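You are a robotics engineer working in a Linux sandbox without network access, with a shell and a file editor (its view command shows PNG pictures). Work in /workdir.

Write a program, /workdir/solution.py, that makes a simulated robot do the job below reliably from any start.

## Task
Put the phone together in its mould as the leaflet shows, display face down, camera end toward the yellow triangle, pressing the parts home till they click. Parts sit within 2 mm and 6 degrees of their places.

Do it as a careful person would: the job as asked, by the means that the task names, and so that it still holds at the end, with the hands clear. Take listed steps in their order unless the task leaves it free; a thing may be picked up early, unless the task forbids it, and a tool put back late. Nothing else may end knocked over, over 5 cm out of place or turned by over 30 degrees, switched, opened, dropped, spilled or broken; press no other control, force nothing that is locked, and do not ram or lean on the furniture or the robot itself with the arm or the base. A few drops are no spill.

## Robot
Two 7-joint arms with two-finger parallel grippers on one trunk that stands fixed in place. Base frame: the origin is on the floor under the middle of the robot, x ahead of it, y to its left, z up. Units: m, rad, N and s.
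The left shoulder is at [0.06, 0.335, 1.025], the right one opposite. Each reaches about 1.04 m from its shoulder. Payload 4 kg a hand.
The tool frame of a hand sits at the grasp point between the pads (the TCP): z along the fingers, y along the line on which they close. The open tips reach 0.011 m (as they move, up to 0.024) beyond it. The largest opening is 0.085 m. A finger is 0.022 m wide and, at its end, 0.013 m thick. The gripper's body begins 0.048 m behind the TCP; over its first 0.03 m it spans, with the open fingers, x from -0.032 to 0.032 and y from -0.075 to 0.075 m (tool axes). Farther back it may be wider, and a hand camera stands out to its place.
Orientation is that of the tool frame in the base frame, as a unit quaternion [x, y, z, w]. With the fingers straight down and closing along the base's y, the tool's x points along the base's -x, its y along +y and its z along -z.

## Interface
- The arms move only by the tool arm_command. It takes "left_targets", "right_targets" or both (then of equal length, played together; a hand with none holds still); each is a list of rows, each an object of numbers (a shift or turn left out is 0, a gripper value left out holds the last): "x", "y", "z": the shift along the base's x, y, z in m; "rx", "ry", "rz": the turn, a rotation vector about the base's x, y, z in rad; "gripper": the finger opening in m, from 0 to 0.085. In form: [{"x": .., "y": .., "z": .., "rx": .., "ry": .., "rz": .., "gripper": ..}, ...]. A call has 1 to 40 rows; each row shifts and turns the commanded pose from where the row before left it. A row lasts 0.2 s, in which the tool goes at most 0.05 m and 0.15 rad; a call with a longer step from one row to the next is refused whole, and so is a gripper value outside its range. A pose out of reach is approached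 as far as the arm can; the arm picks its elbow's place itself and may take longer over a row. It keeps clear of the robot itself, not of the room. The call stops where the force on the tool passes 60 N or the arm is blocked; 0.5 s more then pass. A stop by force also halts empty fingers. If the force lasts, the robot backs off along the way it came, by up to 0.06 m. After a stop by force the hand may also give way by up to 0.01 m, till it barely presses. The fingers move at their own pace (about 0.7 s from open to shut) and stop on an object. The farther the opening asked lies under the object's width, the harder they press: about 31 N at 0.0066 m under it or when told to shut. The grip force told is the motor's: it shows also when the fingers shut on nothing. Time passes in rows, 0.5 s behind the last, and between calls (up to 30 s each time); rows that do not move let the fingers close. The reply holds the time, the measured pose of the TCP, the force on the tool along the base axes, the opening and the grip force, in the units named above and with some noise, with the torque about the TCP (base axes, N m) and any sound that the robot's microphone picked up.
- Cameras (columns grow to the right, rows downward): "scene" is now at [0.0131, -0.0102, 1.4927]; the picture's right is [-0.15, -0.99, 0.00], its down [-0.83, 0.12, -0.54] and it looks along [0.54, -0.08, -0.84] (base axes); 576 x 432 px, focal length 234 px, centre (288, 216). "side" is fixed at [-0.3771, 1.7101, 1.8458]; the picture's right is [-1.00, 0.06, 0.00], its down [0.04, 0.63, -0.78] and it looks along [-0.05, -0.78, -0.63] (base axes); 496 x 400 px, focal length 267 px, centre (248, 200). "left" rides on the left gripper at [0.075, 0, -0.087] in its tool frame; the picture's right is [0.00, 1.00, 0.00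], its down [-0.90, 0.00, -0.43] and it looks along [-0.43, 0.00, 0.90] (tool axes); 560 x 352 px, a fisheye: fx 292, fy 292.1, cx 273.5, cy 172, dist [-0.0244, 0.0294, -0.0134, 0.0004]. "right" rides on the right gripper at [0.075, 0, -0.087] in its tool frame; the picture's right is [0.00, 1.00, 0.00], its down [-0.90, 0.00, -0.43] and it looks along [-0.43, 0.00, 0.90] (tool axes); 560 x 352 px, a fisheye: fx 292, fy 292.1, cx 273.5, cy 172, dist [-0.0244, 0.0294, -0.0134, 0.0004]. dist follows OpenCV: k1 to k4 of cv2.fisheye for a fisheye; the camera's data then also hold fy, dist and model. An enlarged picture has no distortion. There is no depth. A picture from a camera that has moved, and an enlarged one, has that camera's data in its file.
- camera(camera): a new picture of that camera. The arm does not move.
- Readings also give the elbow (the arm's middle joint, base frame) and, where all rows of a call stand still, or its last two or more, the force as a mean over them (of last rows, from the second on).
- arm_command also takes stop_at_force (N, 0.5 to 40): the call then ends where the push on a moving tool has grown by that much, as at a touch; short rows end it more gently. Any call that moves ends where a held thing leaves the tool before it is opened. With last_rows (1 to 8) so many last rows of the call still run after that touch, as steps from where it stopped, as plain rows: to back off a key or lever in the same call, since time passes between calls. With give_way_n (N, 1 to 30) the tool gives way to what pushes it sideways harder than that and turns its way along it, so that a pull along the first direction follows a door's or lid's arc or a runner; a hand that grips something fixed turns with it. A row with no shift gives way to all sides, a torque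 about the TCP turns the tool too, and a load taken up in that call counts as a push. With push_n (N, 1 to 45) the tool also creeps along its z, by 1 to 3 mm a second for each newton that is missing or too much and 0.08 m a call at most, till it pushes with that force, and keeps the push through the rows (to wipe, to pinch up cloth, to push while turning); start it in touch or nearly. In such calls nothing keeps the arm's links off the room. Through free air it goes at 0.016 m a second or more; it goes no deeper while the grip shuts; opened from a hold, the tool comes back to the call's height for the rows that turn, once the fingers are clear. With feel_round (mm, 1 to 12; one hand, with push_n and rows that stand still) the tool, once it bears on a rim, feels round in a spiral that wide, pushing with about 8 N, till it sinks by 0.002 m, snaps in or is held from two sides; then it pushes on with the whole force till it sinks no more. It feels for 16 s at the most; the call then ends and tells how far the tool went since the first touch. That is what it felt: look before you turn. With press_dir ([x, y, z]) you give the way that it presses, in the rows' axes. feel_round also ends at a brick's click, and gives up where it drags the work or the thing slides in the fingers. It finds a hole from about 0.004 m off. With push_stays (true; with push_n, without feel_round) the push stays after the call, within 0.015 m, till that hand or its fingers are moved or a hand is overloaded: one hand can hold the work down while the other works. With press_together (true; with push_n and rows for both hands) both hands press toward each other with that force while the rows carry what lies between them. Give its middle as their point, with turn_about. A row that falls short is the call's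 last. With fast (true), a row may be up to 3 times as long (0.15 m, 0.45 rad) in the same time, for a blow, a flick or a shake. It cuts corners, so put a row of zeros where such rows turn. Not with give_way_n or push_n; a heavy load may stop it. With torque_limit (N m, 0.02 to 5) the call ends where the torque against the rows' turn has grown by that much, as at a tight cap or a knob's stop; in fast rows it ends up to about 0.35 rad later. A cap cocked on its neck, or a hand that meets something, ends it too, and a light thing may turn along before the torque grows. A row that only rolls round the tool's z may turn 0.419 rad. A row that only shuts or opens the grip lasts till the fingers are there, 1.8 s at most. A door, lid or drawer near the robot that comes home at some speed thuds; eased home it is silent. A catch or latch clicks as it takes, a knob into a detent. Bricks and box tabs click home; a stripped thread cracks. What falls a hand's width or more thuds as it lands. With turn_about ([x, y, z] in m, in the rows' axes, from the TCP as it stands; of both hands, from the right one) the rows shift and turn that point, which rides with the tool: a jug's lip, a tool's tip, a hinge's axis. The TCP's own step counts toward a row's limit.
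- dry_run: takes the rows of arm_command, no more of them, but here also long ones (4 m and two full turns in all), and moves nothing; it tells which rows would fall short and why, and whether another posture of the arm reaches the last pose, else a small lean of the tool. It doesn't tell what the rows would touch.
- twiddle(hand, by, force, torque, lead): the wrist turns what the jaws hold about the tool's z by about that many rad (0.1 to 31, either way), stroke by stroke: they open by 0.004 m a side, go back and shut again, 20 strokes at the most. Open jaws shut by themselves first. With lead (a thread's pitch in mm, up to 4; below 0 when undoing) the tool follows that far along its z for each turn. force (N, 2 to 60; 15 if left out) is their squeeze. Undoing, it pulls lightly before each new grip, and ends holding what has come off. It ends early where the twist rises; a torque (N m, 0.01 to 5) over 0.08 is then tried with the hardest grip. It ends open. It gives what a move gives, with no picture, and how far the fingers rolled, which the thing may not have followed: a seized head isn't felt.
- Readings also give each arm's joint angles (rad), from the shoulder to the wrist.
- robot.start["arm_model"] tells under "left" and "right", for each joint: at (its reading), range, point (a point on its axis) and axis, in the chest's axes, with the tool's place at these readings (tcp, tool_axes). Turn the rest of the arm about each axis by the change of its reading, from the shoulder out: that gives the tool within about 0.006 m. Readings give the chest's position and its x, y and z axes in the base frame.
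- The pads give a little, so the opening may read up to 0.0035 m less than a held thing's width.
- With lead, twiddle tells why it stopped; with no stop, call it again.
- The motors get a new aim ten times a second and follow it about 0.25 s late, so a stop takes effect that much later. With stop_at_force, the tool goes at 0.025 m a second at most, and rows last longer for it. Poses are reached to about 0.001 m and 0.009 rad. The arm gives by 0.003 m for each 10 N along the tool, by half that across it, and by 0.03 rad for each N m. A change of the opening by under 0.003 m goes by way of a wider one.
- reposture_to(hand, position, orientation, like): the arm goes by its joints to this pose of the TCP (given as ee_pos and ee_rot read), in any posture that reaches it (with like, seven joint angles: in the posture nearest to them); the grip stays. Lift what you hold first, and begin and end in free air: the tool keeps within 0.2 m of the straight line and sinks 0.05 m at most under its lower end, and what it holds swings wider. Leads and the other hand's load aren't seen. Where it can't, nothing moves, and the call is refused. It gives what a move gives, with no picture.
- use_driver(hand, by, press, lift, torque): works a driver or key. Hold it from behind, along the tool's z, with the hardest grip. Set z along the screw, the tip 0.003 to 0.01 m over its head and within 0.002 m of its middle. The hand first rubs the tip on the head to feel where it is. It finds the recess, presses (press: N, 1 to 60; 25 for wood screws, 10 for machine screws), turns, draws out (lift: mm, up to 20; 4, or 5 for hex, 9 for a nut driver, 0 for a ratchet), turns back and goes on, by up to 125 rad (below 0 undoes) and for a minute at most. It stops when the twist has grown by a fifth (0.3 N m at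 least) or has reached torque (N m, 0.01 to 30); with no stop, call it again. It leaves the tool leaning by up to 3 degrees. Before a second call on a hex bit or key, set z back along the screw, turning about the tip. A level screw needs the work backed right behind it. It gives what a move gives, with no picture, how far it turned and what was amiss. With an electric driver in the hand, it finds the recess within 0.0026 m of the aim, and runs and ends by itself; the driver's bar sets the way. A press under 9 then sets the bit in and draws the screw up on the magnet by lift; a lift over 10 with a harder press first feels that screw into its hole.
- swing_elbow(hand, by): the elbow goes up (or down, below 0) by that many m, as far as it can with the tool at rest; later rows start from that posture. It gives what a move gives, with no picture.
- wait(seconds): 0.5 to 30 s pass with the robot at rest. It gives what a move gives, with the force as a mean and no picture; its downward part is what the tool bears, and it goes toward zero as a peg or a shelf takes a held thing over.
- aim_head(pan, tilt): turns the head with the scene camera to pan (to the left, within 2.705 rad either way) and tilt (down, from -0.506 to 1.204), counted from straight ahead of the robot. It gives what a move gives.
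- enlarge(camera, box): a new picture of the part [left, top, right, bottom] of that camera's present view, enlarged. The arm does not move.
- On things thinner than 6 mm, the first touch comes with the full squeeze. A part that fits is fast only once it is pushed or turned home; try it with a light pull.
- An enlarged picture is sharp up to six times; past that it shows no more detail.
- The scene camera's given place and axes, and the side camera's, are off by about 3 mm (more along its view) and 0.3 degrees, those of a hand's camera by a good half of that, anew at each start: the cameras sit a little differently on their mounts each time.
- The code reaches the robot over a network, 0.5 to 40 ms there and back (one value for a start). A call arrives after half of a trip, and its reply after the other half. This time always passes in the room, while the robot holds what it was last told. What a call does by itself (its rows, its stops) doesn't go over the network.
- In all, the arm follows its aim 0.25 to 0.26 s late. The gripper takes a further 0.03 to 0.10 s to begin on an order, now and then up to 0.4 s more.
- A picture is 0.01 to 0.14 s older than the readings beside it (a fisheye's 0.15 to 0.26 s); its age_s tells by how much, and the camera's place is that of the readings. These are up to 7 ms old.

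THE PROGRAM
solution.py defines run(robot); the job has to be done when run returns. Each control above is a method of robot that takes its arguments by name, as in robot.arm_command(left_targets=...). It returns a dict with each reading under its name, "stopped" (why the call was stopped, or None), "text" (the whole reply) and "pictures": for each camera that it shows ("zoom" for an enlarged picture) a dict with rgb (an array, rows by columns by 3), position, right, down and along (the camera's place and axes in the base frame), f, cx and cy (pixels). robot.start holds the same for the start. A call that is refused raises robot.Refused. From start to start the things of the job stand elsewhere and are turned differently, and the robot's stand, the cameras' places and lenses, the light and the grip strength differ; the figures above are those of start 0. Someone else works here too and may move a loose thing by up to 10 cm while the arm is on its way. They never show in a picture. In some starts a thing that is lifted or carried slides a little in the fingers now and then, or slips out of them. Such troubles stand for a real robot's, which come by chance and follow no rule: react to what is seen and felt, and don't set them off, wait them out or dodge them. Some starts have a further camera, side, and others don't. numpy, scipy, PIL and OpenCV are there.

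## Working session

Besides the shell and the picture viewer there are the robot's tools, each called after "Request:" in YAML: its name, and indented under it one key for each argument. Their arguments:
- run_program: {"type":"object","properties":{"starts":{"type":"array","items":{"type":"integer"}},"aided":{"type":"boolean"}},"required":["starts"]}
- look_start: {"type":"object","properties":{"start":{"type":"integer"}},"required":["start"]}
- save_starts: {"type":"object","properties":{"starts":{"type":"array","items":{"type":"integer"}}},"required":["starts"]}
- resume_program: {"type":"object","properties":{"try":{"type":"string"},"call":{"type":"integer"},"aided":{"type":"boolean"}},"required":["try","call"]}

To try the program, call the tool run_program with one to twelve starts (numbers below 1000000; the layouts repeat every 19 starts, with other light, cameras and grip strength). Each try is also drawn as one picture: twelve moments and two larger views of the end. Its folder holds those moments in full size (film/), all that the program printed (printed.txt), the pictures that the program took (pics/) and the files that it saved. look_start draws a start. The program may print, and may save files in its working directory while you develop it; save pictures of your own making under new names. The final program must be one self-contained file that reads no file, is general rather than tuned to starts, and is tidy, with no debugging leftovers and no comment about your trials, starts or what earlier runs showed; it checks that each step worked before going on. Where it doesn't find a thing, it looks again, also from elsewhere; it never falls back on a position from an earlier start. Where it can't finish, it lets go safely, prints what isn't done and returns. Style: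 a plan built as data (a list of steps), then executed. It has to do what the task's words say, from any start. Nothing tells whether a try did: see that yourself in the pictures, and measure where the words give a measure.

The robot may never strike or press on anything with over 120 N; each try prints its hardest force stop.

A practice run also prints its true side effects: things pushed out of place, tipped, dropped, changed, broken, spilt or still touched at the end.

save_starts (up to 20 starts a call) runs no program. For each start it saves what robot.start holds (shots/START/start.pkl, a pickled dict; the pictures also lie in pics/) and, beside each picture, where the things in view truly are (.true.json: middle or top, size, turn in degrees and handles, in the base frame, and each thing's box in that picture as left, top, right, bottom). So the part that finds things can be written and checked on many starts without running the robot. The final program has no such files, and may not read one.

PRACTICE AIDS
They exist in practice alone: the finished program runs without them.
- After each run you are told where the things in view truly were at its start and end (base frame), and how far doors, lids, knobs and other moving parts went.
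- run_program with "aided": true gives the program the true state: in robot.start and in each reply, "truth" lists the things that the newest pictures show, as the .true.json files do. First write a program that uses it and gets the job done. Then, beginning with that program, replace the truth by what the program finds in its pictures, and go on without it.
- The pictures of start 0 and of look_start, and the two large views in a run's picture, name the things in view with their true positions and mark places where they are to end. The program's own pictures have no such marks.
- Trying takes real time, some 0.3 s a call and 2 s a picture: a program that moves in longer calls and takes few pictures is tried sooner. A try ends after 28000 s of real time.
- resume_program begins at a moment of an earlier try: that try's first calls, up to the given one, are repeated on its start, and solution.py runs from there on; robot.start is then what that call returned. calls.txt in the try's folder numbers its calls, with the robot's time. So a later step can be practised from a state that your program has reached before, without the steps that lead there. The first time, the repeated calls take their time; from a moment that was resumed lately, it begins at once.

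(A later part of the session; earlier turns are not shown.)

```bash
cd /workdir; grep -E "^==|FOUND|WAYS|^[a-zA-Z]|MAKE|SEEN|slide|settle" runs/053_start16/log.txt | sed -n '8,200p' | cut -c1-200
```

```text
== sabotage middle frame
  [152] find(8): FOUND roll 0.0 spin 0.0 [-116.13  -29.47   -5.  ] [0.   0.   0.92]
  [152] ways(0): WAYS 4.2 b5.0 x [ 0  0 -2 60  0  5] tilt 0.00 | 3.0 b5.0 x [ 0.  0. -2. 60.  0.  5.] tilt 0.00 | 3.0 b5.0 x [ 0. -3. -2. 60.  0.  5.] tilt 0.00
  [155] settle(1): 0.0 miss [-0.57  0.11 -0.27] [-0.  4.  1.] tips [-116.03  -28.9     2.86] w=68.0 gf=0.2 F=[ 0.4 -0.5 -0.2]
  [161] settle(5): 0.0 miss [ 0.03 -0.36 -0.17] [ 2. -2. -1.] tips [-116.49  -29.5    -4.74] w=68.0 gf=0.0 F=[-1.   0.   0.4]
== 1 middle frame (call 170)
  [189] find(19): FOUND roll 0.0 spin 0.0 [-60.98 -20.28  -2.7 ] [ -0.65 -18.35  -4.43]
  SEEN [(array([-61., -20.,  -2.]), -94.0, 19)]
  [189] ways(0): WAYS 1.4 b2.5 x [ -0.2  -69.   -11.13  55.09   0.     5.  ] tilt 0.00 | -1.8 b0.0 x [ 0  0 -2 60  0  5] tilt 0.32 | -3.0 b0.0 x [-0.  0. -2. 60.  0.  5.] tilt 0.32
  [193] settle(1): 4.3 miss [-0.3   0.17 -4.29] [-8.  2. -1.] tips [-66.4  -88.76  -5.94] w=61.2 gf=2.4 F=[-3.6  0.3  7.8]
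middle frame: the fingers met something on the way down
  [207] find(11): FOUND roll 0.0 spin 0.0 [-61.4  -20.26  -2.53] [ -0.93 -18.73  -4.51]
  SEEN [(array([-61., -21.,  -2.]), -95.0, 19)]
  [207] ways(0): WAYS 0.9 b2.8 x [ -0.16 -69.   -11.11  54.97   0.     5.  ] tilt 0.00 | -1.8 b0.0 x [ 0  0 -2 60  0  5] tilt 0.33 | -3.0 b0.0 x [ 0.  0. -2. 60.  0.  5.] tilt 0.33
  [211] settle(2): 0.0 miss [0.15 0.17 0.11] [-4. -4.  4.] tips [-66.83 -89.18  -5.25] w=60.3 gf=0.3 F=[ 0.5 -1.   0.4]
  [213] settle(1): 4.8 miss [-0.17  0.07 -4.76] [-4.  2. -0.] tips [-66.92 -88.86  -5.44] w=61.2 gf=2.0 F=[-1.7  0.4  7.1]
middle frame: the fingers met something on the way down
  [235] find(19): FOUND roll 0.0 spin 0.0 [-61.6  -20.53  -2.62] [ -0.88 -18.46  -4.84]
  SEEN [(array([-62., -21.,  -2.]), -95.0, 19)]
  [235] ways(0): WAYS -1.8 b0.0 x [ 0  0 -2 60  0  5] tilt 0.32 | -3.0 b0.0 x [-0.  0. -2. 60.  0.  5.] tilt 0.32 | -3.0 b0.0 x [-0. -3. -2. 60.  0.  5.] tilt 0.32
  [235] ways(0): WAYS -1.8 b0.0 x [ 0  0 -2 60  0  5] tilt 0.33 | -3.0 b0.0 x [-0.  0. -2. 60.  0.  5.] tilt 0.33 | -3.0 b0.0 x [-0. -3. -2. 60.  0.  5.] tilt 0.33
  [235] ways(0): WAYS -1.8 b0.0 x [ 0  0 -2 60  0  5] tilt 0.33 | -3.0 b0.0 x [ 0.  0. -2. 60.  0.  5.] tilt 0.33 | -3.0 b0.0 x [ 0. -3. -2. 60.  0.  5.] tilt 0.33
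  [235] ways(0): WAYS -1.8 b0.0 x [ 0  0 -2 60  0  5] tilt 0.33 | -3.0 b0.0 x [-0.  0. -2. 60.  0.  5.] tilt 0.33 | -3.0 b0.0 x [-0. -3. -2. 60.  0.  5.] tilt 0.33
  [235] ways(0): WAYS -1.8 b0.0 x [ 0  0 -2 60  0  5] tilt 0.33 | -3.0 b0.0 x [ 0.  0. -2. 60.  0.  5.] tilt 0.33 | -3.0 b1.6 x [ -0.16  69.   -11.39  54.75   0.     5.  ] tilt 0.00
  [235] ways(0): WAYS 1.5 b3.4 x [ -0.16  63.   -11.78  57.04   0.     5.  ] tilt 0.00 | 1.4 b3.5 x [ -0.16  66.   -11.73  56.76   0.     5.  ] tilt 0.00 | 1.4 b3.8 x [ -0.16  69.   -11.39  54.75   0.
  [235] ways(0): WAYS 1.7 b3.1 x [ -0.16  45.   -11.78  57.04   0.     5.  ] tilt 0.00 | 1.7 b3.4 x [ -0.16  48.   -11.78  57.04   0.     5.  ] tilt 0.00 | 1.6 b3.4 x [ -0.16  51.   -11.78  57.04   0.
  [235] ways(0): WAYS 1.9 b3.1 x [ -0.16  30.   -11.78  57.04   0.     5.  ] tilt 0.00 | 1.9 b3.1 x [ -0.16  33.   -11.78  57.04   0.     5.  ] tilt 0.00 | 1.9 b3.1 x [ -0.16  36.   -11.78  57.04   0.
  [235] ways(0): WAYS 1.4 b3.5 x [ -0.16 -66.   -11.73  56.76   0.     5.  ] tilt 0.00 | 1.4 b3.8 x [ -0.1  -69.   -11.42  54.89   0.     5.  ] tilt 0.00 | 1.1 b4.1 x [ -0.16 -57.   -11.78  57.05   0.
  [235] ways(0): WAYS 1.5 b3.4 x [ -0.16 -57.   -11.78  57.04   0.     5.  ] tilt 0.00 | 1.5 b3.4 x [ -0.16 -60.   -11.78  57.04   0.     5.  ] tilt 0.00 | 1.5 b3.4 x [ -0.16 -63.   -11.78  57.04   0.
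  [235] ways(0): WAYS 2.1 b4.5 x [ -0. -60.  -2.  60.   0.   5.] tilt 0.33 | 2.1 b4.5 x [ -0. -63.  -2.  60.   0.   5.] tilt 0.33 | 2.0 b4.6 x [ -0.  -66.   -2.   59.7   0.    5. ] tilt 0.33
  [235] ways(0): WAYS 2.3 b4.5 x [  0. -45.  -2.  60.   0.   5.] tilt 0.33 | 2.3 b4.5 x [  0. -48.  -2.  60.   0.   5.] tilt 0.33 | 2.2 b4.5 x [  0. -51.  -2.  60.   0.   5.] tilt 0.33
  [235] ways(0): WAYS 2.2 b4.4 x [  0.24 -12.54 -12.36  58.56   0.     5.  ] tilt 0.00 | 2.2 b4.0 x [  0.33 -15.66 -12.68  58.56   0.     5.  ] tilt 0.00 | 2.1 b3.7 x [  0.42 -18.78 -13.02  58.56   0.
  [235] ways(0): WAYS 2.4 b4.0 x [ -0.14  -0.04 -11.17  58.32   0.     5.  ] tilt 0.00 | 2.4 b4.3 x [ -0.22   3.08 -10.91  58.32   0.     5.  ] tilt 0.00 | 2.4 b3.7 x [ -0.06  -3.17 -11.45  58.32   0.
  [235] ways(0): WAYS 1.4 b3.5 x [ -0.17 -66.   -11.06  57.15   0.     5.  ] tilt 0.00 | 1.4 b3.8 x [ -0.1  -69.   -10.77  55.26   0.     5.  ] tilt 0.00 | 1.1 b3.4 x [ -0.17 -57.   -11.11  57.44   0.
  [235] ways(0): WAYS 1.5 b3.4 x [ -0.17 -57.   -11.11  57.44   0.     5.  ] tilt 0.00 | 1.5 b3.4 x [ -0.17 -60.   -11.11  57.44   0.     5.  ] tilt 0.00 | 1.5 b3.4 x [ -0.17 -63.   -11.11  57.44   0.
  [235] ways(0): WAYS 1.7 b3.1 x [ -0.16 -45.   -11.12  57.44   0.     5.  ] tilt 0.00 | 1.7 b3.4 x [ -0.17 -48.   -11.12  57.44   0.     5.  ] tilt 0.00 | 1.6 b3.4 x [ -0.17 -51.   -11.12  57.44   0.
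  [235] ways(0): WAYS 1.9 b3.1 x [ -0.16 -30.   -11.14  57.44   0.     5.  ] tilt 0.00 | 1.9 b3.1 x [ -0.16 -33.   -11.13  57.44   0.     5.  ] tilt 0.00 | 1.9 b3.1 x [ -0.16 -36.   -11.13  57.44   0.
  [235] ways(0): WAYS 2.2 b4.7 x [  0.22 -12.54 -11.52  58.98   0.     5.  ] tilt 0.00 | 2.2 b4.3 x [  0.3  -15.66 -11.84  58.98   0.     5.  ] tilt 0.00 | 2.1 b4.0 x [  0.39 -18.78 -12.2   58.98   0.
  [235] ways(0): WAYS 2.4 b4.2 x [ -0.12  -0.04 -10.34  58.71   0.     5.  ] tilt 0.00 | 2.4 b4.4 x [ -0.2    3.08 -10.08  58.72   0.     5.  ] tilt 0.00 | 2.4 b3.9 x [ -0.05  -3.17 -10.62  58.72   0.
  [240] settle(2): 0.0 miss [-0.71  0.03  0.21] [-1.  1.  0.] tips [-61.58  61.84   3.41] w=0.0 gf=19.8 F=[0.3 0.1 0.7]
  [242] settle(1): 0.0 miss [-0.11  0.33  0.01] [7. 1. 0.] tips [-61.27  61.24  -4.39] w=0.0 gf=20.4 F=[0.4 0.3 0.4]
  [244] make_room(9): MAKE ROOM True
  [255] find(11): FOUND roll 0.0 spin 0.0 [-66.79 -65.68  -2.54] [ -1.63 -18.64  -9.22]
  SEEN [(array([-67., -66.,  -2.]), -99.0, 19)]
  [255] ways(0): WAYS 2.2 b4.5 x [  0. -54.  -2.  60.   0.   5.] tilt 0.33 | 2.1 b5.0 x [  0. -57.  -2.  60.   0.   5.] tilt 0.33 | 2.1 b5.0 x [  0. -60.  -2.  60.   0.   5.] tilt 0.33
  [261] settle(3): 1.1 miss [ 0.45  0.09 -1.13] [ 5. -1. -5.] tips [ -75.26 -119.45   -1.88] w=65.5 gf=0.7 F=[-1.7 -0.4  3.8]
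  [276] settle(5): 0.0 miss [-0.11  0.11 -0.24] [ 4. -2.  2.] tips [-115.18  -83.5    -5.24] w=59.1 gf=10.0 F=[ 0.7 -0.2  1.2]
  [289] find(11): FOUND roll 0.0 spin 0.0 [-115.8   -28.84   -5.  ] [0.   0.   0.79]
  SEEN [(array([-116.,  -29.,   -3.]), -89.0, 0)]
  [289] ways(0): WAYS 3.3 b5.0 x [ 0  0 -2 60  0  5] tilt 0.00 | 2.1 b5.0 x [-0.  0. -2. 60.  0.  5.] tilt 0.00 | 2.1 b5.0 x [-0. -3. -2. 60.  0.  5.] tilt 0.00
  [298] settle(6): 0.0 miss [ 0.39 -0.06  0.03] [-2. -4.  2.] tips [-115.86  -29.23   -4.82] w=68.4 gf=0.1 F=[ 0.  -0.5  0. ]
  [311] settle(3): 0.0 miss [ 0.16 -0.57 -0.07] [6. 1. 1.] tips [-116.41  -30.24   -6.4 ] w=60.1 gf=12.6 F=[ 0.4 -0.7 -0.3]
== done middle frame calls 143 real 294s
R middle frame OK 143 0 (19) 0 (19) 0 (19) 0 (19) 0 (0)
== sabotage middle frame
  [321] find(8): FOUND roll 0.0 spin 0.0 [-116.94  -29.59   -5.  ] [0.   0.   0.82]
  [321] ways(0): WAYS 3.3 b5.0 x [ 0  0 -2 60  0  5] tilt 0.00 | 2.1 b5.0 x [-0.  0. -2. 60.  0.  5.] tilt 0.00 | 2.1 b5.0 x [-0. -3. -2. 60.  0.  5.] tilt 0.00
  [325] settle(1): 0.0 miss [-0.36 -0.29  0.23] [ 6. -4. -1.] tips [-117.22  -29.23   -4.96] w=68.6 gf=0.1 F=[ 0.5 -0.4 -0.1]
== 1 middle frame (call 334)
  [352] find(18): FOUND roll 0.0 spin 0.0 [-68.21 -24.35  -9.61] [-1.31 -2.03  0.87]
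  SEEN [(array([-68., -24.,  -9.]), -89.0, 3)]
  [352] ways(0): WAYS 2.1 b5.0 x [ -0. -63.  -2.  60.   0.   5.] tilt 0.04 | 2.0 b5.0 x [ -0.  -66.   -2.   59.7   0.    5. ] tilt 0.04 | 2.0 b5.0 x [  0.   -69.    -2.    57.57   0.     5.  ] tilt 0.
  [357] settle(3): 0.0 miss [-0.09 -0.28  0.05] [ 5.  3. -0.] tips [-67.54 -87.25  -1.4 ] w=65.2 gf=0.1 F=[-0.4  0.3 -0.5]
  [362] settle(4): 4.8 miss [-0.22  0.25 -4.84] [ 1. -1. -0.] tips [-67.02 -87.12  -3.75] w=66.1 gf=1.6 F=[0.2 0.4 6.7]
middle frame: the fingers met something on the way down
  [383] find(18): FOUND roll 0.0 spin 0.0 [-68.46 -24.41  -9.35] [-1.51 -2.07  0.87]
  SEEN [(array([-68., -24.,  -9.]), -89.0, 3)]
  [383] ways(0): WAYS 1.3 b5.0 x [  0. -63.  -2.  60.   0.   5.] tilt 0.04 | 1.2 b5.0 x [  0.  -66.   -2.   59.7   0.    5. ] tilt 0.04 | 1.2 b5.0 x [  0.   -69.    -2.    57.57   0.     5.  ] tilt 0.
  [388] settle(3): 0.0 miss [ 0.35 -0.23 -0.07] [ 4.  6. -4.] tips [-67.74 -87.75  -0.8 ] w=65.2 gf=0.0 F=[-0.7  0.   1. ]
  [393] settle(4): 4.6 miss [-0.24 -0.27 -4.57] [2. 0. 4.] tips [-67.78 -87.16  -3.63] w=65.8 gf=1.3 F=[2.5 0.6 4.8]
middle frame: the fingers met something on the way down
  [414] find(18): FOUND roll 0.0 spin 0.0 [-68.34 -24.12  -9.69] [-1.28 -2.01  0.87]
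  SEEN [(array([-68., -24.,  -9.]), -89.0, 3)]
  [414] ways(0): WAYS 0.5 b5.0 x [ -0. -63.  -2.  60.   0.   5.] tilt 0.04 | 0.4 b5.0 x [ -0.  -66.   -2.   59.7   0.    5. ] tilt 0.04 | 0.4 b5.0 x [ -0.   -69.    -2.    57.57   0.     5.  ] tilt 0.
  [423] settle(6): 5.0 miss [ 0.28 -0.42 -4.96] [ 1.  0. -0.] tips [-67.82 -87.38  -3.81] w=65.9 gf=1.2 F=[-0.6 -1.   5.3]
middle frame: the fingers met something on the way down
  [444] find(18): FOUND roll 0.0 spin 0.0 [-68.54 -24.17  -9.65] [-1.33 -1.94  0.89]
  SEEN [(array([-68., -24.,  -9.]), -89.0, 3)]
  [444] ways(0): WAYS -0.3 b5.0 x [  0. -63.  -2.  60.   0.   5.] tilt 0.04 | -0.4 b5.0 x [  0.  -66.   -2.   59.7   0.    5. ] tilt 0.04 | -0.4 b5.0 x [  0.   -69.    -2.    57.57   0.     5.  ] tilt
  [444] ways(0): WAYS -2.7 b0.0 x [ 0  0 -2 60  0  5] tilt 0.05 | -3.9 b0.0 x [-0.  0. -2. 60.  0.  5.] tilt 0.05 | -3.9 b0.0 x [-0. -3. -2. 60.  0.  5.] tilt 0.05
  [444] ways(0): WAYS -2.7 b0.0 x [ 0  0 -2 60  0  5] tilt 0.04 | -3.9 b0.0 x [-0.  0. -2. 60.  0.  5.] tilt 0.04 | -3.9 b0.0 x [-0. -3. -2. 60.  0.  5.] tilt 0.04
  [444] ways(0): WAYS -2.7 b0.0 x [ 0  0 -2 60  0  5] tilt 0.04 | -3.9 b0.0 x [ 0.  0. -2. 60.  0.  5.] tilt 0.04 | -3.9 b0.0 x [ 0. -3. -2. 60.  0.  5.] tilt 0.04
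  [444] ways(0): WAYS 1.2 b3.1 x [ -0.05 -63.    -5.04  59.79   0.     5.  ] tilt 0.00 | 1.1 b3.1 x [ -0.05 -66.    -5.02  59.49   0.     5.  ] tilt 0.00 | 1.1 b3.6 x [ -0.05 -54.    -5.04  59.79   0.
  [444] ways(0): WAYS 1.3 b3.1 x [ -0.05 -54.    -5.04  59.79   0.     5.  ] tilt 0.00 | 1.2 b3.1 x [ -0.05 -57.    -5.04  59.79   0.     5.  ] tilt 0.00 | 1.2 b3.7 x [ -0.05 -45.    -5.04  59.79   0.
  [444] ways(0): WAYS 1.5 b3.1 x [ -0.05 -42.    -5.04  59.79   0.     5.  ] tilt 0.00 | 1.4 b3.1 x [ -0.05 -45.    -5.04  59.79   0.     5.  ] tilt 0.00 | 1.4 b3.7 x [ -0.05 -33.    -5.04  59.79   0.
  [444] ways(0): WAYS 1.7 b3.1 x [ -0.05 -27.    -5.04  59.79   0.     5.  ] tilt 0.00 | 1.6 b3.1 x [ -0.05 -30.    -5.04  59.79   0.     5.  ] tilt 0.00 | 1.6 b3.7 x [ -0.05 -18.    -5.04  59.79   0.
  [444] ways(0): WAYS 2.0 b3.1 x [-0.05 -9.   -5.04 59.79  0.    5.  ] tilt 0.00 | 1.9 b3.1 x [ -0.05 -12.    -5.04  59.79   0.     5.  ] tilt 0.00 | 1.9 b3.1 x [ -0.05 -15.    -5.04  59.79   0.     5
  [444] ways(0): WAYS 2.3 b2.0 x [ 0  0 -2 60  0  5] tilt 0.10 | 2.1 b3.5 x [-0.03 -0.04 -4.77 60.02  0.    5.  ] tilt 0.00 | 2.1 b3.8 x [-0.05  3.09 -4.54 60.02  0.    5.  ] tilt 0.00
  [444] ways(0): WAYS -2.7 b0.0 x [ 0  0 -2 60  0  5] tilt 0.05 | -3.9 b0.0 x [-0.  0. -2. 60.  0.  5.] tilt 0.05 | -3.9 b0.0 x [-0. -3. -2. 60.  0.  5.] tilt 0.05
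  [444] ways(0): WAYS -2.7 b0.0 x [ 0  0 -2 60  0  5] tilt 0.04 | -3.9 b0.0 x [-0.  0. -2. 60.  0.  5.] tilt 0.04 | -3.9 b0.0 x [-0. -3. -2. 60.  0.  5.] tilt 0.04
  [444] ways(0): WAYS -2.7 b0.0 x [ 0  0 -2 60  0  5] tilt 0.04 | -3.9 b0.0 x [ 0.  0. -2. 60.  0.  5.] tilt 0.04 | -3.9 b0.0 x [ 0. -3. -2. 60.  0.  5.] tilt 0.04
  [444] ways(0): WAYS 1.2 b3.1 x [ -0.05 -63.    -5.04  59.79   0.     5.  ] tilt 0.00 | 1.1 b3.1 x [ -0.05 -66.    -5.02  59.49   0.     5.  ] tilt 0.00 | 1.1 b3.6 x [ -0.05 -54.    -5.04  59.79   0.
  [444] ways(0): WAYS 1.3 b3.1 x [ -0.05 -54.    -5.04  59.79   0.     5.  ] tilt 0.00 | 1.2 b3.1 x [ -0.05 -57.    -5.04  59.79   0.     5.  ] tilt 0.00 | 1.2 b3.1 x [ -0.05 -60.    -5.04  59.79   0.
  [444] ways(0): WAYS 1.5 b3.1 x [ -0.05 -42.    -5.04  59.79   0.     5.  ] tilt 0.00 | 1.4 b3.1 x [ -0.05 -45.    -5.04  59.79   0.     5.  ] tilt 0.00 | 1.4 b3.1 x [ -0.05 -48.    -5.04  59.79   0.
  [444] ways(0): WAYS 1.7 b3.1 x [ -0.05 -27.    -5.04  59.79   0.     5.  ] tilt 0.00 | 1.6 b3.1 x [ -0.05 -30.    -5.04  59.79   0.     5.  ] tilt 0.00 | 1.6 b3.7 x [ -0.05 -18.    -5.04  59.79   0.
  [444] ways(0): WAYS 2.0 b3.1 x [-0.05 -9.   -5.04 59.79  0.    5.  ] tilt 0.00 | 1.9 b3.1 x [ -0.05 -12.    -5.04  59.79   0.     5.  ] tilt 0.00 | 1.9 b3.1 x [ -0.05 -15.    -5.04  59.79   0.     5
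  [444] ways(0): WAYS 2.1 b3.4 x [-0.04 -0.04 -4.93 60.    0.    5.  ] tilt 0.00 | 2.1 b3.6 x [-0.06  3.09 -4.71 60.    0.    5.  ] tilt 0.00 | 2.1 b3.1 x [-0.02 -3.17 -5.17 60.    0.    5.  ] tilt 0.
  [447] settle(0): 0.0 miss [ 0.68 -0.26 -0.23] [-3.  6. -4.] tips [-68.81  55.83  -2.99] w=0.0 gf=20.3 F=[ 0.1 -0.3 -0.3]
  [448] settle(0): 0.0 miss [-0.25  0.14 -0.03] [-3. -6. -4.] tips [-68.41  56.76 -11.19] w=0.0 gf=20.2 F=[-0.7 -0.5 -0.3]
  [450] make_room(6): MAKE ROOM True
  [468] find(18): FOUND roll 0.0 spin 0.0 [-67.72 -99.84 -10.55] [ 4.78 -2.65  1.01]
  SEEN [(array([ -68., -100.,  -10.]), -89.0, 6)]
  [468] ways(0): WAYS 3.0 b3.1 x [ 0  0 -2 60  0  5] tilt 0.10 | 1.9 b4.3 x [ 0.    0.   -2.   60.    0.72  5.  ] tilt 0.80 | 1.9 b4.4 x [ 0.    0.   -2.   60.   -0.72  5.  ] tilt 0.64
  [482] settle(11): 0.0 miss [ 0.1  -0.58  0.41] [-2.  3.  0.] tips [-68.26 -99.87 -10.66] w=64.7 gf=0.1 F=[ 1.3 -0.5  0.3]
  [486] settle(2): 0.0 miss [ 0.27 -0.17  0.21] [-2. -1.  0.] tips [ -67.86 -100.04  -10.39] w=65.0 gf=0.0 F=[ 1.1  0.1 -0.7]
  [498] settle(2): 0.0 miss [-0.15  0.09 -0.05] [ 4.  1. -0.] tips [-115.35  -29.47   -4.9 ] w=58.8 gf=6.5 F=[ 0.6 -0.3  0.2]
== done middle frame calls 166 real 313s
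R middle frame OK 166 0 (3) 0 (3) 0 (3) 0 (3) 0 (6)
== sabotage middle frame
  [508] find(8): FOUND roll 0.0 spin 0.0 [-115.82  -29.4    -5.  ] [0.   0.   1.06]
  [508] ways(0): WAYS 3.0 b5.0 x [ 0  0 -2 60  0  5] tilt 0.00 | 1.9 b6.5 x [-0.    0.   -2.   60.    0.72  5.  ] tilt 0.72 | 1.9 b6.5 x [-0.    0.   -2.   60.   -0.72  5.  ] tilt 0.72
  [514] settle(3): 0.0 miss [ 0.14  0.19 -0.37] [-0.  2. -1.] tips [-115.63  -29.53   -4.59] w=67.8 gf=0.0 F=[ 0.2  0.6 -0.4]
== 1 middle frame (call 523)
  [542] find(19): FOUND roll 0.0 spin 0.0 [-51.44 -18.81   0.17] [ -3.32 -17.97  -0.4 ]
  SEEN [(array([-52., -19.,   1.]), -90.0, 18)]
  [542] ways(0): WAYS 2.7 b4.2 x [  0. -18.  -2.  60.   0.   5.] tilt 0.32 | 2.7 b4.4 x [  0. -21.  -2.  60.   0.   5.] tilt 0.32 | 2.3 b5.0 x [  0. -45.  -2.  60.   0.   5.] tilt 0.32
  [547] settle(2): 0.0 miss [ 0.37  0.15 -0.23] [6. 2. 1.] tips [-51.36 -37.19   0.81] w=65.2 gf=0.0 F=[0.1 0.  0.7]
  [560] settle(3): 0.0 miss [ 0.25  0.42 -0.26] [ 4. -1. -1.] tips [-115.13  -47.87   -5.43] w=60.0 gf=11.6 F=[-0.3 -1.1 -1.1]
  [573] find(11): FOUND roll 0.0 spin 0.0 [-115.95  -29.31   -5.  ] [0.   0.   1.06]
  SEEN [(array([-116.,  -30.,   -3.]), -89.0, 0)]
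  [573] ways(0): WAYS 4.2 b5.0 x [ 0  0 -2 60  0  5] tilt 0.00 | 3.0 b5.0 x [-0.  0. -2. 60.  0.  5.] tilt 0.00 | 3.0 b5.0 x [-0. -3. -2. 60.  0.  5.] tilt 0.00
  [577] settle(1): 0.0 miss [0.19 0.32 0.03] [-6.  4. -5.] tips [-115.63  -29.5    -4.99] w=67.8 gf=0.1 F=[ 0.1 -0.8 -0.2]
  [588] settle(1): 0.0 miss [ 0.24 -0.16 -0.04] [ 0.  2. -1.] tips [-116.13  -29.82   -6.25] w=60.3 gf=11.6 F=[ 0.6 -0.5  0.4]
== done middle frame calls 67 real 124s
R middle frame OK 67 0 (18) 0 (0)
== sabotage middle frame
  [598] find(8): FOUND roll 0.0 spin 0.0 [-115.99  -29.83   -5.  ] [0.   0.   0.95]
  [598] ways(0): WAYS 4.2 b5.0 x [ 0  0 -2 60  0  5] tilt 0.00 | 3.0 b5.0 x [-0.  0. -2. 60.  0.  5.] tilt 0.00 | 3.0 b5.0 x [-0. -3. -2. 60.  0.  5.] tilt 0.00
  [605] settle(4): 0.0 miss [-0.33 -0.41  0.13] [-4. -2. -1.] tips [-116.39  -29.5    -4.92] w=68.4 gf=0.0 F=[-0.3 -1.2 -0.2]
== 1 middle frame (call 614)
  [625] find(11): FOUND roll 0.0 spin 0.0 [-81.84 -30.4   -9.4 ] [-0.07 15.24  0.36]
  SEEN [(array([-81., -31.,  -8.]), -90.0, 15)]
  [625] ways(0): WAYS -1.8 b0.0 x [ 0  0 -2 60  0  5] tilt 0.27 | -3.0 b0.0 x [-0. -0. -2. 60.  0.  5.] tilt 0.27 | -3.0 b0.0 x [ 0.13  0.   -9.89 58.15  0.    5.  ] tilt 0.00
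  [625] ways(0): WAYS -1.8 b0.0 x [ 0  0 -2 60  0  5] tilt 0.28 | -3.0 b0.0 x [ 0. -0. -2. 60.  0.  5.] tilt 0.28 | -3.0 b0.0 x [  0.14   0.   -10.2   57.99   0.     5.  ] tilt 0.00
  [625] ways(0): WAYS -1.8 b0.0 x [ 0  0 -2 60  0  5] tilt 0.28 | -3.0 b0.0 x [-0.  0. -2. 60.  0.  5.] tilt 0.28 | -3.0 b0.0 x [  0.14   0.   -10.2   57.99   0.     5.  ] tilt 0.00
  [625] ways(0): WAYS -1.8 b0.0 x [ 0  0 -2 60  0  5] tilt 0.28 | -3.0 b0.0 x [-0.  0. -2. 60.  0.  5.] tilt 0.28 | -3.0 b0.0 x [  0.14  -0.   -10.2   57.99   0.     5.  ] tilt 0.00
  [625] ways(0): WAYS -1.8 b0.0 x [ 0  0 -2 60  0  5] tilt 0.28 | -3.0 b0.0 x [ 0.  0. -2. 60.  0.  5.] tilt 0.28 | -3.0 b0.0 x [  0.14  -0.   -10.22  58.     0.     5.  ] tilt 0.00
  [625] ways(0): WAYS -1.8 b0.0 x [ 0  0 -2 60  0  5] tilt 0.28 | -3.0 b0.0 x [ 0.  0. -2. 60.  0.  5.] tilt 0.28 | -3.0 b0.0 x [  0.14  -0.   -10.37  57.89   0.     5.  ] tilt 0.00
  [625] ways(0): WAYS -1.8 b0.0 x [ 0  0 -2 60  0  5] tilt 0.28 | -3.0 b0.0 x [ 0.  0. -2. 60.  0.  5.] tilt 0.28 | -3.0 b0.0 x [  0.14  -0.   -10.37  57.89   0.     5.  ] tilt 0.00
  [625] ways(0): WAYS -1.8 b0.0 x [ 0  0 -2 60  0  5] tilt 0.28 | -3.0 b0.0 x [ 0. -0. -2. 60.  0.  5.] tilt 0.28 | -3.0 b0.0 x [  0.14  -0.   -10.37  57.89   0.     5.  ] tilt 0.00
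  [625] ways(0): WAYS -1.8 b0.0 x [ 0  0 -2 60  0  5] tilt 0.28 | -3.0 b0.0 x [ 0.  0. -2. 60.  0.  5.] tilt 0.28 | -3.0 b0.0 x [  0.14   0.   -10.2   57.99   0.     5.  ] tilt 0.00
  [625] ways(0): WAYS 2.1 b3.4 x [  0.14 -63.   -10.2   57.99   0.     5.  ] tilt 0.00 | 2.0 b3.4 x [  0.14 -66.   -10.16  57.7    0.     5.  ] tilt 0.00 | 2.0 b3.7 x [  0.14 -69.    -9.87  55.65   0.
  [625] ways(0): WAYS 2.2 b3.4 x [  0.14 -51.   -10.2   57.99   0.     5.  ] tilt 0.00 | 2.2 b3.4 x [  0.14 -54.   -10.2   57.99   0.     5.  ] tilt 0.00 | 2.1 b3.4 x [  0.14 -57.   -10.2   57.99   0.
  [625] ways(0): WAYS 2.5 b3.1 x [  0.14 -36.   -10.2   57.99   0.     5.  ] tilt 0.00 | 2.4 b3.1 x [  0.14 -39.   -10.2   57.99   0.     5.  ] tilt 0.00 | 2.4 b3.1 x [  0.14 -42.   -10.2   57.99   0.
  [625] ways(0): WAYS 2.7 b3.1 x [  0.14 -21.   -10.2   57.99   0.     5.  ] tilt 0.00 | 2.6 b3.1 x [  0.14 -24.   -10.2   57.99   0.     5.  ] tilt 0.00 | 2.6 b3.1 x [  0.14 -27.   -10.2   57.99   0.
  [625] ways(0): WAYS 3.0 b3.1 x [  0.14  -3.   -10.2   57.99   0.     5.  ] tilt 0.00 | 2.9 b3.1 x [  0.14  -6.   -10.2   57.99   0.     5.  ] tilt 0.00 | 2.9 b3.1 x [  0.14  -9.   -10.2   57.99   0.
  [625] ways(0): WAYS -1.8 b0.0 x [ 0  0 -2 60  0  5] tilt 0.28 | -3.0 b0.0 x [-0.  0. -2. 60.  0.  5.] tilt 0.28 | -3.0 b0.0 x [  0.14   0.   -10.2   57.99   0.     5.  ] tilt 0.00
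  [625] ways(0): WAYS -1.8 b0.0 x [ 0  0 -2 60  0  5] tilt 0.28 | -3.0 b0.0 x [ 0.  0. -2. 60.  0.  5.] tilt 0.28 | -3.0 b0.0 x [  0.14   0.   -10.2   57.99   0.     5.  ] tilt 0.00
  [625] ways(0): WAYS -1.8 b0.0 x [ 0  0 -2 60  0  5] tilt 0.28 | -3.0 b0.0 x [-0.  0. -2. 60.  0.  5.] tilt 0.28 | -3.0 b0.0 x [  0.14   0.   -10.2   57.99   0.     5.  ] tilt 0.00
  [625] ways(0): WAYS -1.8 b0.0 x [ 0  0 -2 60  0  5] tilt 0.28 | -3.0 b0.0 x [-0.  0. -2. 60.  0.  5.] tilt 0.28 | -3.0 b0.0 x [  0.14  -0.   -10.22  58.     0.     5.  ] tilt 0.00
  [625] ways(0): WAYS -1.8 b0.0 x [ 0  0 -2 60  0  5] tilt 0.28 | -3.0 b0.0 x [-0.  0. -2. 60.  0.  5.] tilt 0.28 | -3.0 b0.0 x [  0.14   0.   -10.37  57.89   0.     5.  ] tilt 0.00
  [625] ways(0): WAYS -1.8 b0.0 x [ 0  0 -2 60  0  5] tilt 0.28 | -3.0 b0.0 x [ 0. -0. -2. 60.  0.  5.] tilt 0.28 | -3.0 b0.0 x [  0.14   0.   -10.37  57.89   0.     5.  ] tilt 0.00
  [625] ways(0): WAYS -1.8 b0.0 x [ 0  0 -2 60  0  5] tilt 0.28 | -3.0 b0.0 x [-0.  0. -2. 60.  0.  5.] tilt 0.28 | -3.0 b0.0 x [  0.14   0.   -10.37  57.89   0.     5.  ] tilt 0.00
  [625] ways(0): WAYS -1.8 b0.0 x [ 0  0 -2 60  0  5] tilt 0.28 | -3.0 b0.0 x [ 0.  0. -2. 60.  0.  5.] tilt 0.28 | -3.0 b0.0 x [  0.14   0.   -10.2   57.99   0.     5.  ] tilt 0.00
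  [625] ways(0): WAYS 2.1 b3.4 x [  0.14 -63.   -10.19  57.99   0.     5.  ] tilt 0.00 | 2.0 b3.4 x [  0.14 -66.   -10.15  57.7    0.     5.  ] tilt 0.00 | 2.0 b3.7 x [  0.07 -69.    -9.9   55.79   0.
  [625] ways(0): WAYS 2.2 b3.4 x [  0.14 -51.   -10.19  57.99   0.     5.  ] tilt 0.00 | 2.2 b3.4 x [  0.14 -54.   -10.19  57.99   0.     5.  ] tilt 0.00 | 2.1 b3.4 x [  0.14 -57.   -10.19  57.99   0.
  [625] ways(0): WAYS 2.5 b3.1 x [  0.14 -36.   -10.2   57.99   0.     5.  ] tilt 0.00 | 2.4 b3.1 x [  0.14 -39.   -10.2   57.99   0.     5.  ] tilt 0.00 | 2.4 b3.1 x [  0.14 -42.   -10.2   57.99   0.
  [625] ways(0): WAYS 2.7 b3.1 x [  0.14 -21.   -10.2   57.99   0.     5.  ] tilt 0.00 | 2.6 b3.1 x [  0.14 -24.   -10.2   57.99   0.     5.  ] tilt 0.00 | 2.6 b3.1 x [  0.14 -27.   -10.2   57.99   0.
  [625] ways(0): WAYS 3.0 b3.1 x [  0.14  -3.   -10.2   57.99   0.     5.  ] tilt 0.00 | 2.9 b3.1 x [  0.14  -6.   -10.2   57.99   0.     5.  ] tilt 0.00 | 2.9 b3.1 x [  0.14  -9.   -10.2   57.99   0.
  [631] settle(3): 0.0 miss [ 0.32 -0.12  0.12] [-0. -0.  2.] tips [-82.42  43.78   0.6 ] w=0.2 gf=19.0 F=[ 0.   0.  -0.2]
  [634] settle(2): 0.0 miss [ 0.25  0.18 -0.28] [-0.  3.  2.] tips [-82.12  43.85  -7.  ] w=0.2 gf=19.1 F=[ 0.2 -0.5  0.1]
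  [636] make_room(11): MAKE ROOM True
  [654] find(18): FOUND roll 0.0 spin 0.0 [ -78.93 -110.68  -10.23] [ 0.3  13.98  1.24]
  SEEN [(array([ -78., -111.,   -9.]), -89.0, 15)]
  [654] ways(0): WAYS 2.7 b3.8 x [ 0.11 -3.   -9.34 58.5   0.    5.  ] tilt 0.00 | 2.6 b3.8 x [ 0.11 -6.   -9.36 58.5   0.    5.  ] tilt 0.00 | 2.6 b3.7 x [ 0.1  -9.   -9.38 58.5   0.    5.  ] tilt 0.
  [657] settle(1): 0.0 miss [-0.59  0.13 -0.23] [-0.  2.  1.] tips [ -78.62 -113.08  -11.09] w=63.4 gf=0.0 F=[ 0.3  0.  -0.8]
  [659] settle(1): 0.0 miss [ 0.14  0.23 -0.13] [0. 0. 1.] tips [ -78.52 -113.82  -17.49] w=63.4 gf=0.0 F=[-0.5 -0.1  0.9]
  [661] settle(0): 0.0 miss [ 0.04  0.03 -0.13] [0. 0. 1.] tips [ -78.72 -113.72  -17.44] w=63.6 gf=0.0 F=[-0.4 -0.2  0.2]
  [664] settle(1): 0.0 miss [ 0.35 -0.17 -0.03] [ 0. -6.  1.] tips [ -78.91 -114.03  -17.54] w=63.6 gf=0.0 F=[ 0.2 -0.4 -0.1]
  [677] settle(3): 2.5 miss [ 0.12 -0.25 -2.54] [-0.  1. -1.] tips [-115.92  -33.26   -9.08] w=58.0 gf=10.3 F=[-0.9 -0.3  5.8]
  [690] find(11): FOUND roll 0.0 spin 0.0 [-116.78  -29.81   -5.  ] [0.   0.   0.83]
  SEEN [(array([-117.,  -30.,   -3.]), -89.0, 0)]
  [690] ways(0): WAYS 3.9 b5.0 x [ 0  0 -2 60  0  5] tilt 0.00 | 2.7 b5.0 x [ 0.  0. -2. 60.  0.  5.] tilt 0.00 | 2.7 b5.0 x [ 0. -3. -2. 60.  0.  5.] tilt 0.00
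  [694] settle(2): 0.0 miss [-0.27 -0.75  0.23] [ 0. -4. -5.] tips [-117.52  -29.54    2.39] w=68.1 gf=0.1 F=[ 0.3  0.4 -0.4]
  [695] settle(0): 0.0 miss [0.23 0.28 0.03] [ 2. -4.  3.] tips [-116.49  -30.03   -4.91] w=68.1 gf=0.0 F=[-0.9 -0.4  0.2]
  [698] settle(1): 0.0 miss [-0.41  0.32  0.03] [-2.  4. -3.] tips [-116.46  -29.4    -4.99] w=67.8 gf=0.0 F=[-0.7 -1.2  0.1]
  [711] settle(3): 0.0 miss [-0.49  0.36  0.13] [ 2. -1. -2.] tips [-115.49  -28.63   -6.33] w=60.0 gf=12.2 F=[-0.3 -0.5  0. ]
== done middle frame calls 99 real 220s
R middle frame OK 99 0 (15) 0 (15) 0 (0)
```

```bash
cd /workdir && grep -n -E "^==|FOUND|WAYS|^[a-zA-Z]|MAKE|SEEN|slide|settle|likeliest|ov[0-9]+|tri z|score" runs/053_start0/log.txt | sed -n '/sabotage/,$p' | head -120 | cut -c1-200
```

```text
123:== sabotage display
124:    ov49 locate display s=0.72 at [-189.25  -67.52   -5.  ] deg [-0.   -0.    0.73] moved [-0.44 -0.38 -0.  ]
125:      score 0.79
126:    ov50 locate display s=0.62 at [-188.97  -67.69   -5.  ] deg [-0.   -0.    0.64] moved [-0.12 -0.18 -0.  ]
127:      score 0.87
128:      tri z -4.9 gap 0.3
129:    ov51 locate display s=0.60 at [-188.98  -67.82   -4.87] deg [-0.   -0.    0.53] moved [-0.01 -0.06 -0.  ]
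130:      score 0.88
131:    ov52 inspect display s=0.76 at [-189.23  -67.38   -5.62] deg [-0.   -0.    0.84] moved [-0.25  0.39 -0.75]
132:    ov53 inspect display s=0.64 at [-188.98  -67.7    -5.  ] deg [-0.  -0.   0.6] moved [ 0.24  0.02 -0.  ]
133:  [100] find(9): FOUND roll 0.0 spin 0.0 [-188.98  -67.7    -5.  ] [-0.  -0.   0.6]
134:  [100] ways(0): WAYS 4.2 b4.0 x [ 0  0 -2 60  0  5] tilt 0.00 | 3.0 b4.0 x [ 0. -0. -2. 60.  0.  5.] tilt 0.00 | 3.0 b4.0 x [ 0.  3. -2. 60.  0.  5.] tilt 0.00
135:  [108] settle(5): 0.0 miss [ 0.29 -0.03 -0.25] [8. 0. 3.] tips [-189.02  -67.99   -4.6 ] w=68.2 gf=0.1 F=[0.1 0.  0.1]
137:    ov54 in_hand display s=0.79 at [-187.94  -67.44   24.87] deg [-0.02  0.09  0.48] moved [ 0.15  0.16 -0.03]
139:== 0 display (call 117)
140:    likeliest [(0.74, (-60, -41)), (0.65, (-60, -41)), (0.61, (-60, -41)), (0.6, (-60, -41)), (0.57, (-60, -41))] 1s
141:    ov55 locate display s=0.47 at [-62.77 -41.62  -5.  ] deg [ 0.   -0.   -0.62] moved [-0.1   0.32 -0.  ]
142:      score 0.68
143:    ov56 locate display s=0.09 at [-46.38 -55.76  -5.  ] deg [  -0.      0.   -175.07] moved [ 0.13 -0.12  0.  ]
144:      score 0.25
145:    ov57 locate display s=0.39 at [-59.99 -38.09  -5.  ] deg [ 0.   -0.   -0.41] moved [-0.17  0.04 -0.  ]
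146:      score 0.64
147:    ov58 locate display s=0.04 at [-45.29 -59.18  -5.  ] deg [   0.      0.   -172.43] moved [-0.09  0.88  0.  ]
148:      score 0.14
149:      tri z 2.9 gap 0.6
150:    ov59 locate display s=0.38 at [-61.42 -45.22   2.86] deg [ 0.   -0.   -0.65] moved [-0.05  0.38 -0.  ]
151:      score 0.61
152:    ov60 locate display s=0.09 at [-46.32 -58.1    2.86] deg [   0.      0.   -172.05] moved [-0.05 -0.06  0.  ]
153:      score 0.21
154:    ov61 locate display s=0.46 at [-59.59 -45.09   2.86] deg [ 0.  -0.  -0.7] moved [-0.06  0.39 -0.  ]
155:      score 0.65
156:    ov62 locate display s=0.06 at [-51.76 -62.04   2.86] deg [   0.      0.   -172.76] moved [-0.25  0.07  0.  ]
157:      score 0.16
158:      tri z 5.4 gap 1.2
159:    ov63 locate display s=0.28 at [-59.46 -47.41   5.44] deg [ 0.   -0.   -0.75] moved [-0.25  0.21 -0.  ]
160:      score 0.61
161:    ov64 locate middle frame s=0.03 at [-66.08 -41.39   5.44] deg [ 0.   -0.   26.78] moved [-0.52  0.38  0.  ]
162:      score 0.04
163:    ov65 locate back s=0.25 at [-55.9  -43.55   5.44] deg [ -0.    -0.   179.38] moved [ 0.25 -0.02  0.  ]
164:      score 0.26
165:    ov66 inspect display s=0.34 at [-59.6  -45.39   2.72] deg [ 0.   -0.   -0.68] moved [ 0.02  1.16 -2.72]
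166:    ov67 inspect display s=0.66 at [-59.97 -45.12   2.49] deg [-0.23 -8.95 -0.62] moved [-0.15 -0.42  0.32]
167:  [136] find(19): FOUND roll 0.0 spin 0.0 [-59.97 -45.12   2.49] [-0.23 -8.95 -0.62]
168:  SEEN [(array([-60., -45.,   4.]), -91.0, 8)]
169:  [136] ways(0): WAYS 2.4 b4.0 x [ -0.16 -39.    -6.57  59.56   0.     5.  ] tilt 0.00 | 2.4 b4.0 x [ -0.16 -42.    -6.56  59.56   0.     5.  ] tilt 0.00 | 2.3 b4.0 x [ -0.16 -45.    -6.55  59.56 
170:  [139] settle(1): 0.0 miss [-0.32  0.45 -0.36] [0. 2. 4.] tips [-60.09 -83.79   4.11] w=65.0 gf=0.1 F=[-0.5 -0.1 -0.3]
171:  [145] settle(5): 0.0 miss [-0.16  0.22 -0.33] [-2.  4. -0.] tips [-60.33 -83.96  -2.39] w=65.0 gf=0.1 F=[ 0.  -0.2 -0.6]
173:    ov68 in_hand display s=0.56 at [-59.61 -45.21  29.83] deg [-0.21 -8.7  -0.61] moved [ 0.24 -0.18  0.01]
174:    ov69 in_hand display s=0.60 at [-59.6  -45.27  29.83] deg [-0.2  -8.18 -0.62] moved [ 0.24 -0.24  0.01]
176:    ov70 in_hand display s=0.59 at [-189.54  -68.21   12.85] deg [-0.1  -8.12  0.52] moved [ 0.01 -0.05  0.01]
177:    ov71 in_hand display s=0.61 at [-189.54  -68.16   12.85] deg [-0.1  -7.63  0.51] moved [0.01 0.01 0.01]
178:  [157] settle(1): 1.9 miss [ 0.38  0.32 -1.94] [ 8. -2.  1.] tips [-188.7  -106.51   -8.57] w=59.5 gf=12.4 F=[0.3 1.1 4.3]
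181:    likeliest [(0.85, (-189, -69)), (0.84, (-189, -69)), (0.79, (-189, -69)), (0.64, (-189, -69)), (0.36, (-192, -69))] 1s
182:    ov72 locate display s=0.68 at [-188.85  -68.21   -5.  ] deg [-0.   -0.    0.59] moved [-0.31 -0.25 -0.  ]
183:      score 0.73
184:    ov73 locate display s=0.28 at [-188.89  -67.71   -5.  ] deg [   0.      0.   -179.39] moved [ 0.35  0.15 -0.  ]
185:      score 0.28
186:    ov74 locate display s=0.70 at [-188.57  -68.22   -5.  ] deg [-0.  -0.   0.4] moved [-0.13 -0.02 -0.  ]
187:      score 0.88
188:    ov75 locate display s=0.29 at [-188.84  -67.9    -5.  ] deg [   0.     0.  -179.3] moved [ 0.39  0.1  -0.  ]
189:      score 0.31
190:      tri z -4.6 gap 0.2
191:    ov76 locate display s=0.64 at [-188.57  -68.7    -4.61] deg [-0.   -0.    0.26] moved [ 0.01 -0.27 -0.  ]
192:      score 0.88
193:    ov77 inspect display s=0.74 at [-188.79  -67.9    -5.49] deg [-0.   -0.    0.66] moved [-0.21  0.54 -0.88]
194:    ov78 inspect display s=0.74 at [-188.82  -67.89   -5.41] deg [-0.06 -0.84  0.64] moved [-0.18  0.02  0.25]
195:    ov79 inspect display s=0.70 at [-188.58  -68.21   -5.  ] deg [-0.   -0.    0.41] moved [ 0.21 -0.05 -0.  ]
196:  [170] find(11): FOUND roll 0.0 spin 0.0 [-188.58  -68.21   -5.  ] [-0.   -0.    0.41]
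197:  SEEN [(array([-189.,  -69.,   -4.]), -89.0, 0)]
198:  [170] ways(0): WAYS 4.2 b4.0 x [ 0  0 -2 60  0  5] tilt 0.00 | 3.0 b4.0 x [ 0.  0. -2. 60.  0.  5.] tilt 0.00 | 3.0 b4.0 x [ 0. -3. -2. 60.  0.  5.] tilt 0.00
199:  [180] settle(7): 0.0 miss [0.47 0.29 0.25] [-2. -0.  4.] tips [-188.28  -68.69   -5.1 ] w=68.2 gf=0.0 F=[ 0.2  0.  -1.2]
201:    ov80 in_hand display s=0.78 at [-188.11  -66.83   25.59] deg [ 0.   -0.27  0.44] moved [ 0.18  0.18 -0.01]
202:    ov81 in_hand display s=0.77 at [-188.11  -66.82   25.59] deg [ 0.   -0.28  0.44] moved [ 0.18 -0.21 -0.01]
204:    ov82 in_hand display s=0.86 at [-189.51  -67.43   13.58] deg [ 0.   -0.41  0.95] moved [ 0.    0.   -0.01]
205:  [194] settle(4): 0.0 miss [-0.01 -0.    0.12] [-2. -0. -0.] tips [-189.39  -68.19   -6.3 ] w=60.2 gf=14.6 F=[ 0.5  0.5 -0.9]
209:== done display calls 79 real 115s
210:R display OK 79 0 (8) 0 (0)
211:== sabotage display
212:    ov83 locate display s=0.70 at [-189.76  -67.7    -5.  ] deg [-0.   -0.    0.77] moved [-0.15 -0.15 -0.  ]
213:      score 0.78
214:    ov84 locate display s=0.66 at [-189.4   -68.18   -5.  ] deg [-0.    0.    0.45] moved [-0.05 -0.09 -0.  ]
215:      score 0.87
216:      tri z -5.2 gap 0.6
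217:    ov85 locate display s=0.68 at [-189.4   -67.96   -5.17] deg [-0.   -0.    0.53] moved [-0.    0.13 -0.  ]
218:      score 0.88
219:    ov86 inspect display s=0.65 at [-189.69  -67.6    -5.62] deg [-0.   -0.    0.92] moved [-0.28  0.49 -0.45]
220:    ov87 inspect display s=0.67 at [-189.4   -68.17   -5.  ] deg [-0.    0.    0.45] moved [ 0.29 -0.23 -0.  ]
221:  [204] find(8): FOUND roll 0.0 spin 0.0 [-189.4   -68.17   -5.  ] [-0.    0.    0.45]
222:  [204] ways(0): WAYS 4.2 b4.0 x [ 0  0 -2 60  0  5] tilt 0.00 | 3.0 b4.0 x [-0.  0. -2. 60.  0.  5.] tilt 0.00 | 3.0 b4.0 x [-0. -3. -2. 60.  0.  5.] tilt 0.00
223:  [207] settle(1): 0.0 miss [ 0.25 -0.52 -0.25] [ 2. -2. -2.] tips [-189.92  -68.43    1.9 ] w=68.2 gf=0.1 F=[-0.5 -0.6 -0.4]
224:  [213] settle(5): 0.0 miss [-0.35  0.02 -0.35] [ 4.  4. -2.] tips [-189.39  -67.82   -4.5 ] w=68.2 gf=0.0 F=[ 0.1  0.3 -0.2]
226:    ov88 in_hand display s=0.81 at [-188.68  -68.24   24.7 ] deg [ 0.01 -0.27  0.1 ] moved [ 0.17  0.63 -0.  ]
227:    ov89 in_hand display s=0.79 at [-188.69  -68.23   24.69] deg [ 0.01 -0.27  0.1 ] moved [ 0.17 -0.15 -0.01]
229:== 0 display (call 222)
230:    likeliest [(0.59, (-41, -24)), (0.52, (-41, -24)), (0.5, (-41, -24)), (0.45, (-41, -24)), (0.39, (-41, -24))] 1s
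231:    ov90 locate display s=0.29 at [-45.75 -25.83  -5.  ] deg [ 0.   -0.   -2.29] moved [-0.35  0.14 -0.  ]
232:      score 0.48
233:    ov91 locate display s=0.07 at [-25.12 -37.96  -5.  ] deg [  0.    -0.   174.42] moved [-0.02 -0.06 -0.  ]
234:      score 0.17
235:    ov92 locate display s=0.27 at [-40.97 -23.67  -5.  ] deg [ 0.   -0.   -0.68] moved [-0.05  0.53 -0.  ]
236:      score 0.59
237:    ov93 locate display s=0.15 at [-40.29 -41.6   -5.  ] deg [  0.    -0.   177.87] moved [ 0.24 -1.01 -0.  ]
238:      score 0.18
239:      tri z 3.7 gap 1.4
240:    ov94 locate display s=0.13 at [-40.43 -30.08   3.66] deg [ 0.   -0.   -6.98] moved [ 0.26  0.09 -0.  ]
241:      score 0.33
242:    ov95 locate display s=0.12 at [-24.2  -42.07   3.66] deg [ -0.    -0.   177.42] moved [-0.1   0.03 -0.  ]
243:      score 0.16
244:display: it is not where it was seen
245:    likeliest [(0.58, (-41, -24)), (0.51, (-41, -24)), (0.5, (-41, -24)), (0.45, (6, -127)), (0.45, (-41, -24))] 6s
246:    ov96 locate display s=0.29 at [-45.78 -25.62  -5.  ] deg [ 0.   -0.   -2.31] moved [-0.38  0.34 -0.  ]
247:      score 0.48
248:    ov97 locate display s=0.06 at [-25.18 -37.85  -5.  ] deg [  0.    -0.   174.31] moved [ 0.06 -0.17 -0.  ]
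249:      score 0.17
250:    ov98 locate display s=0.27 at [-41.28 -23.83  -5.  ] deg [ 0.   -0.   -0.63] moved [-0.06  0.18 -0.  ]
251:      score 0.59
252:    ov99 locate display s=0.15 at [-40.59 -41.86  -5.  ] deg [  0.    -0.   177.82] moved [ 0.1  -0.14  0.  ]
253:      score 0.18
254:      tri z 3.0 gap 1.5
255:    ov100 locate display s=0.12 at [-41.13 -29.43   2.96] deg [ 0.   -0.   -5.86] moved [ 0.22  0.42 -0.  ]
```

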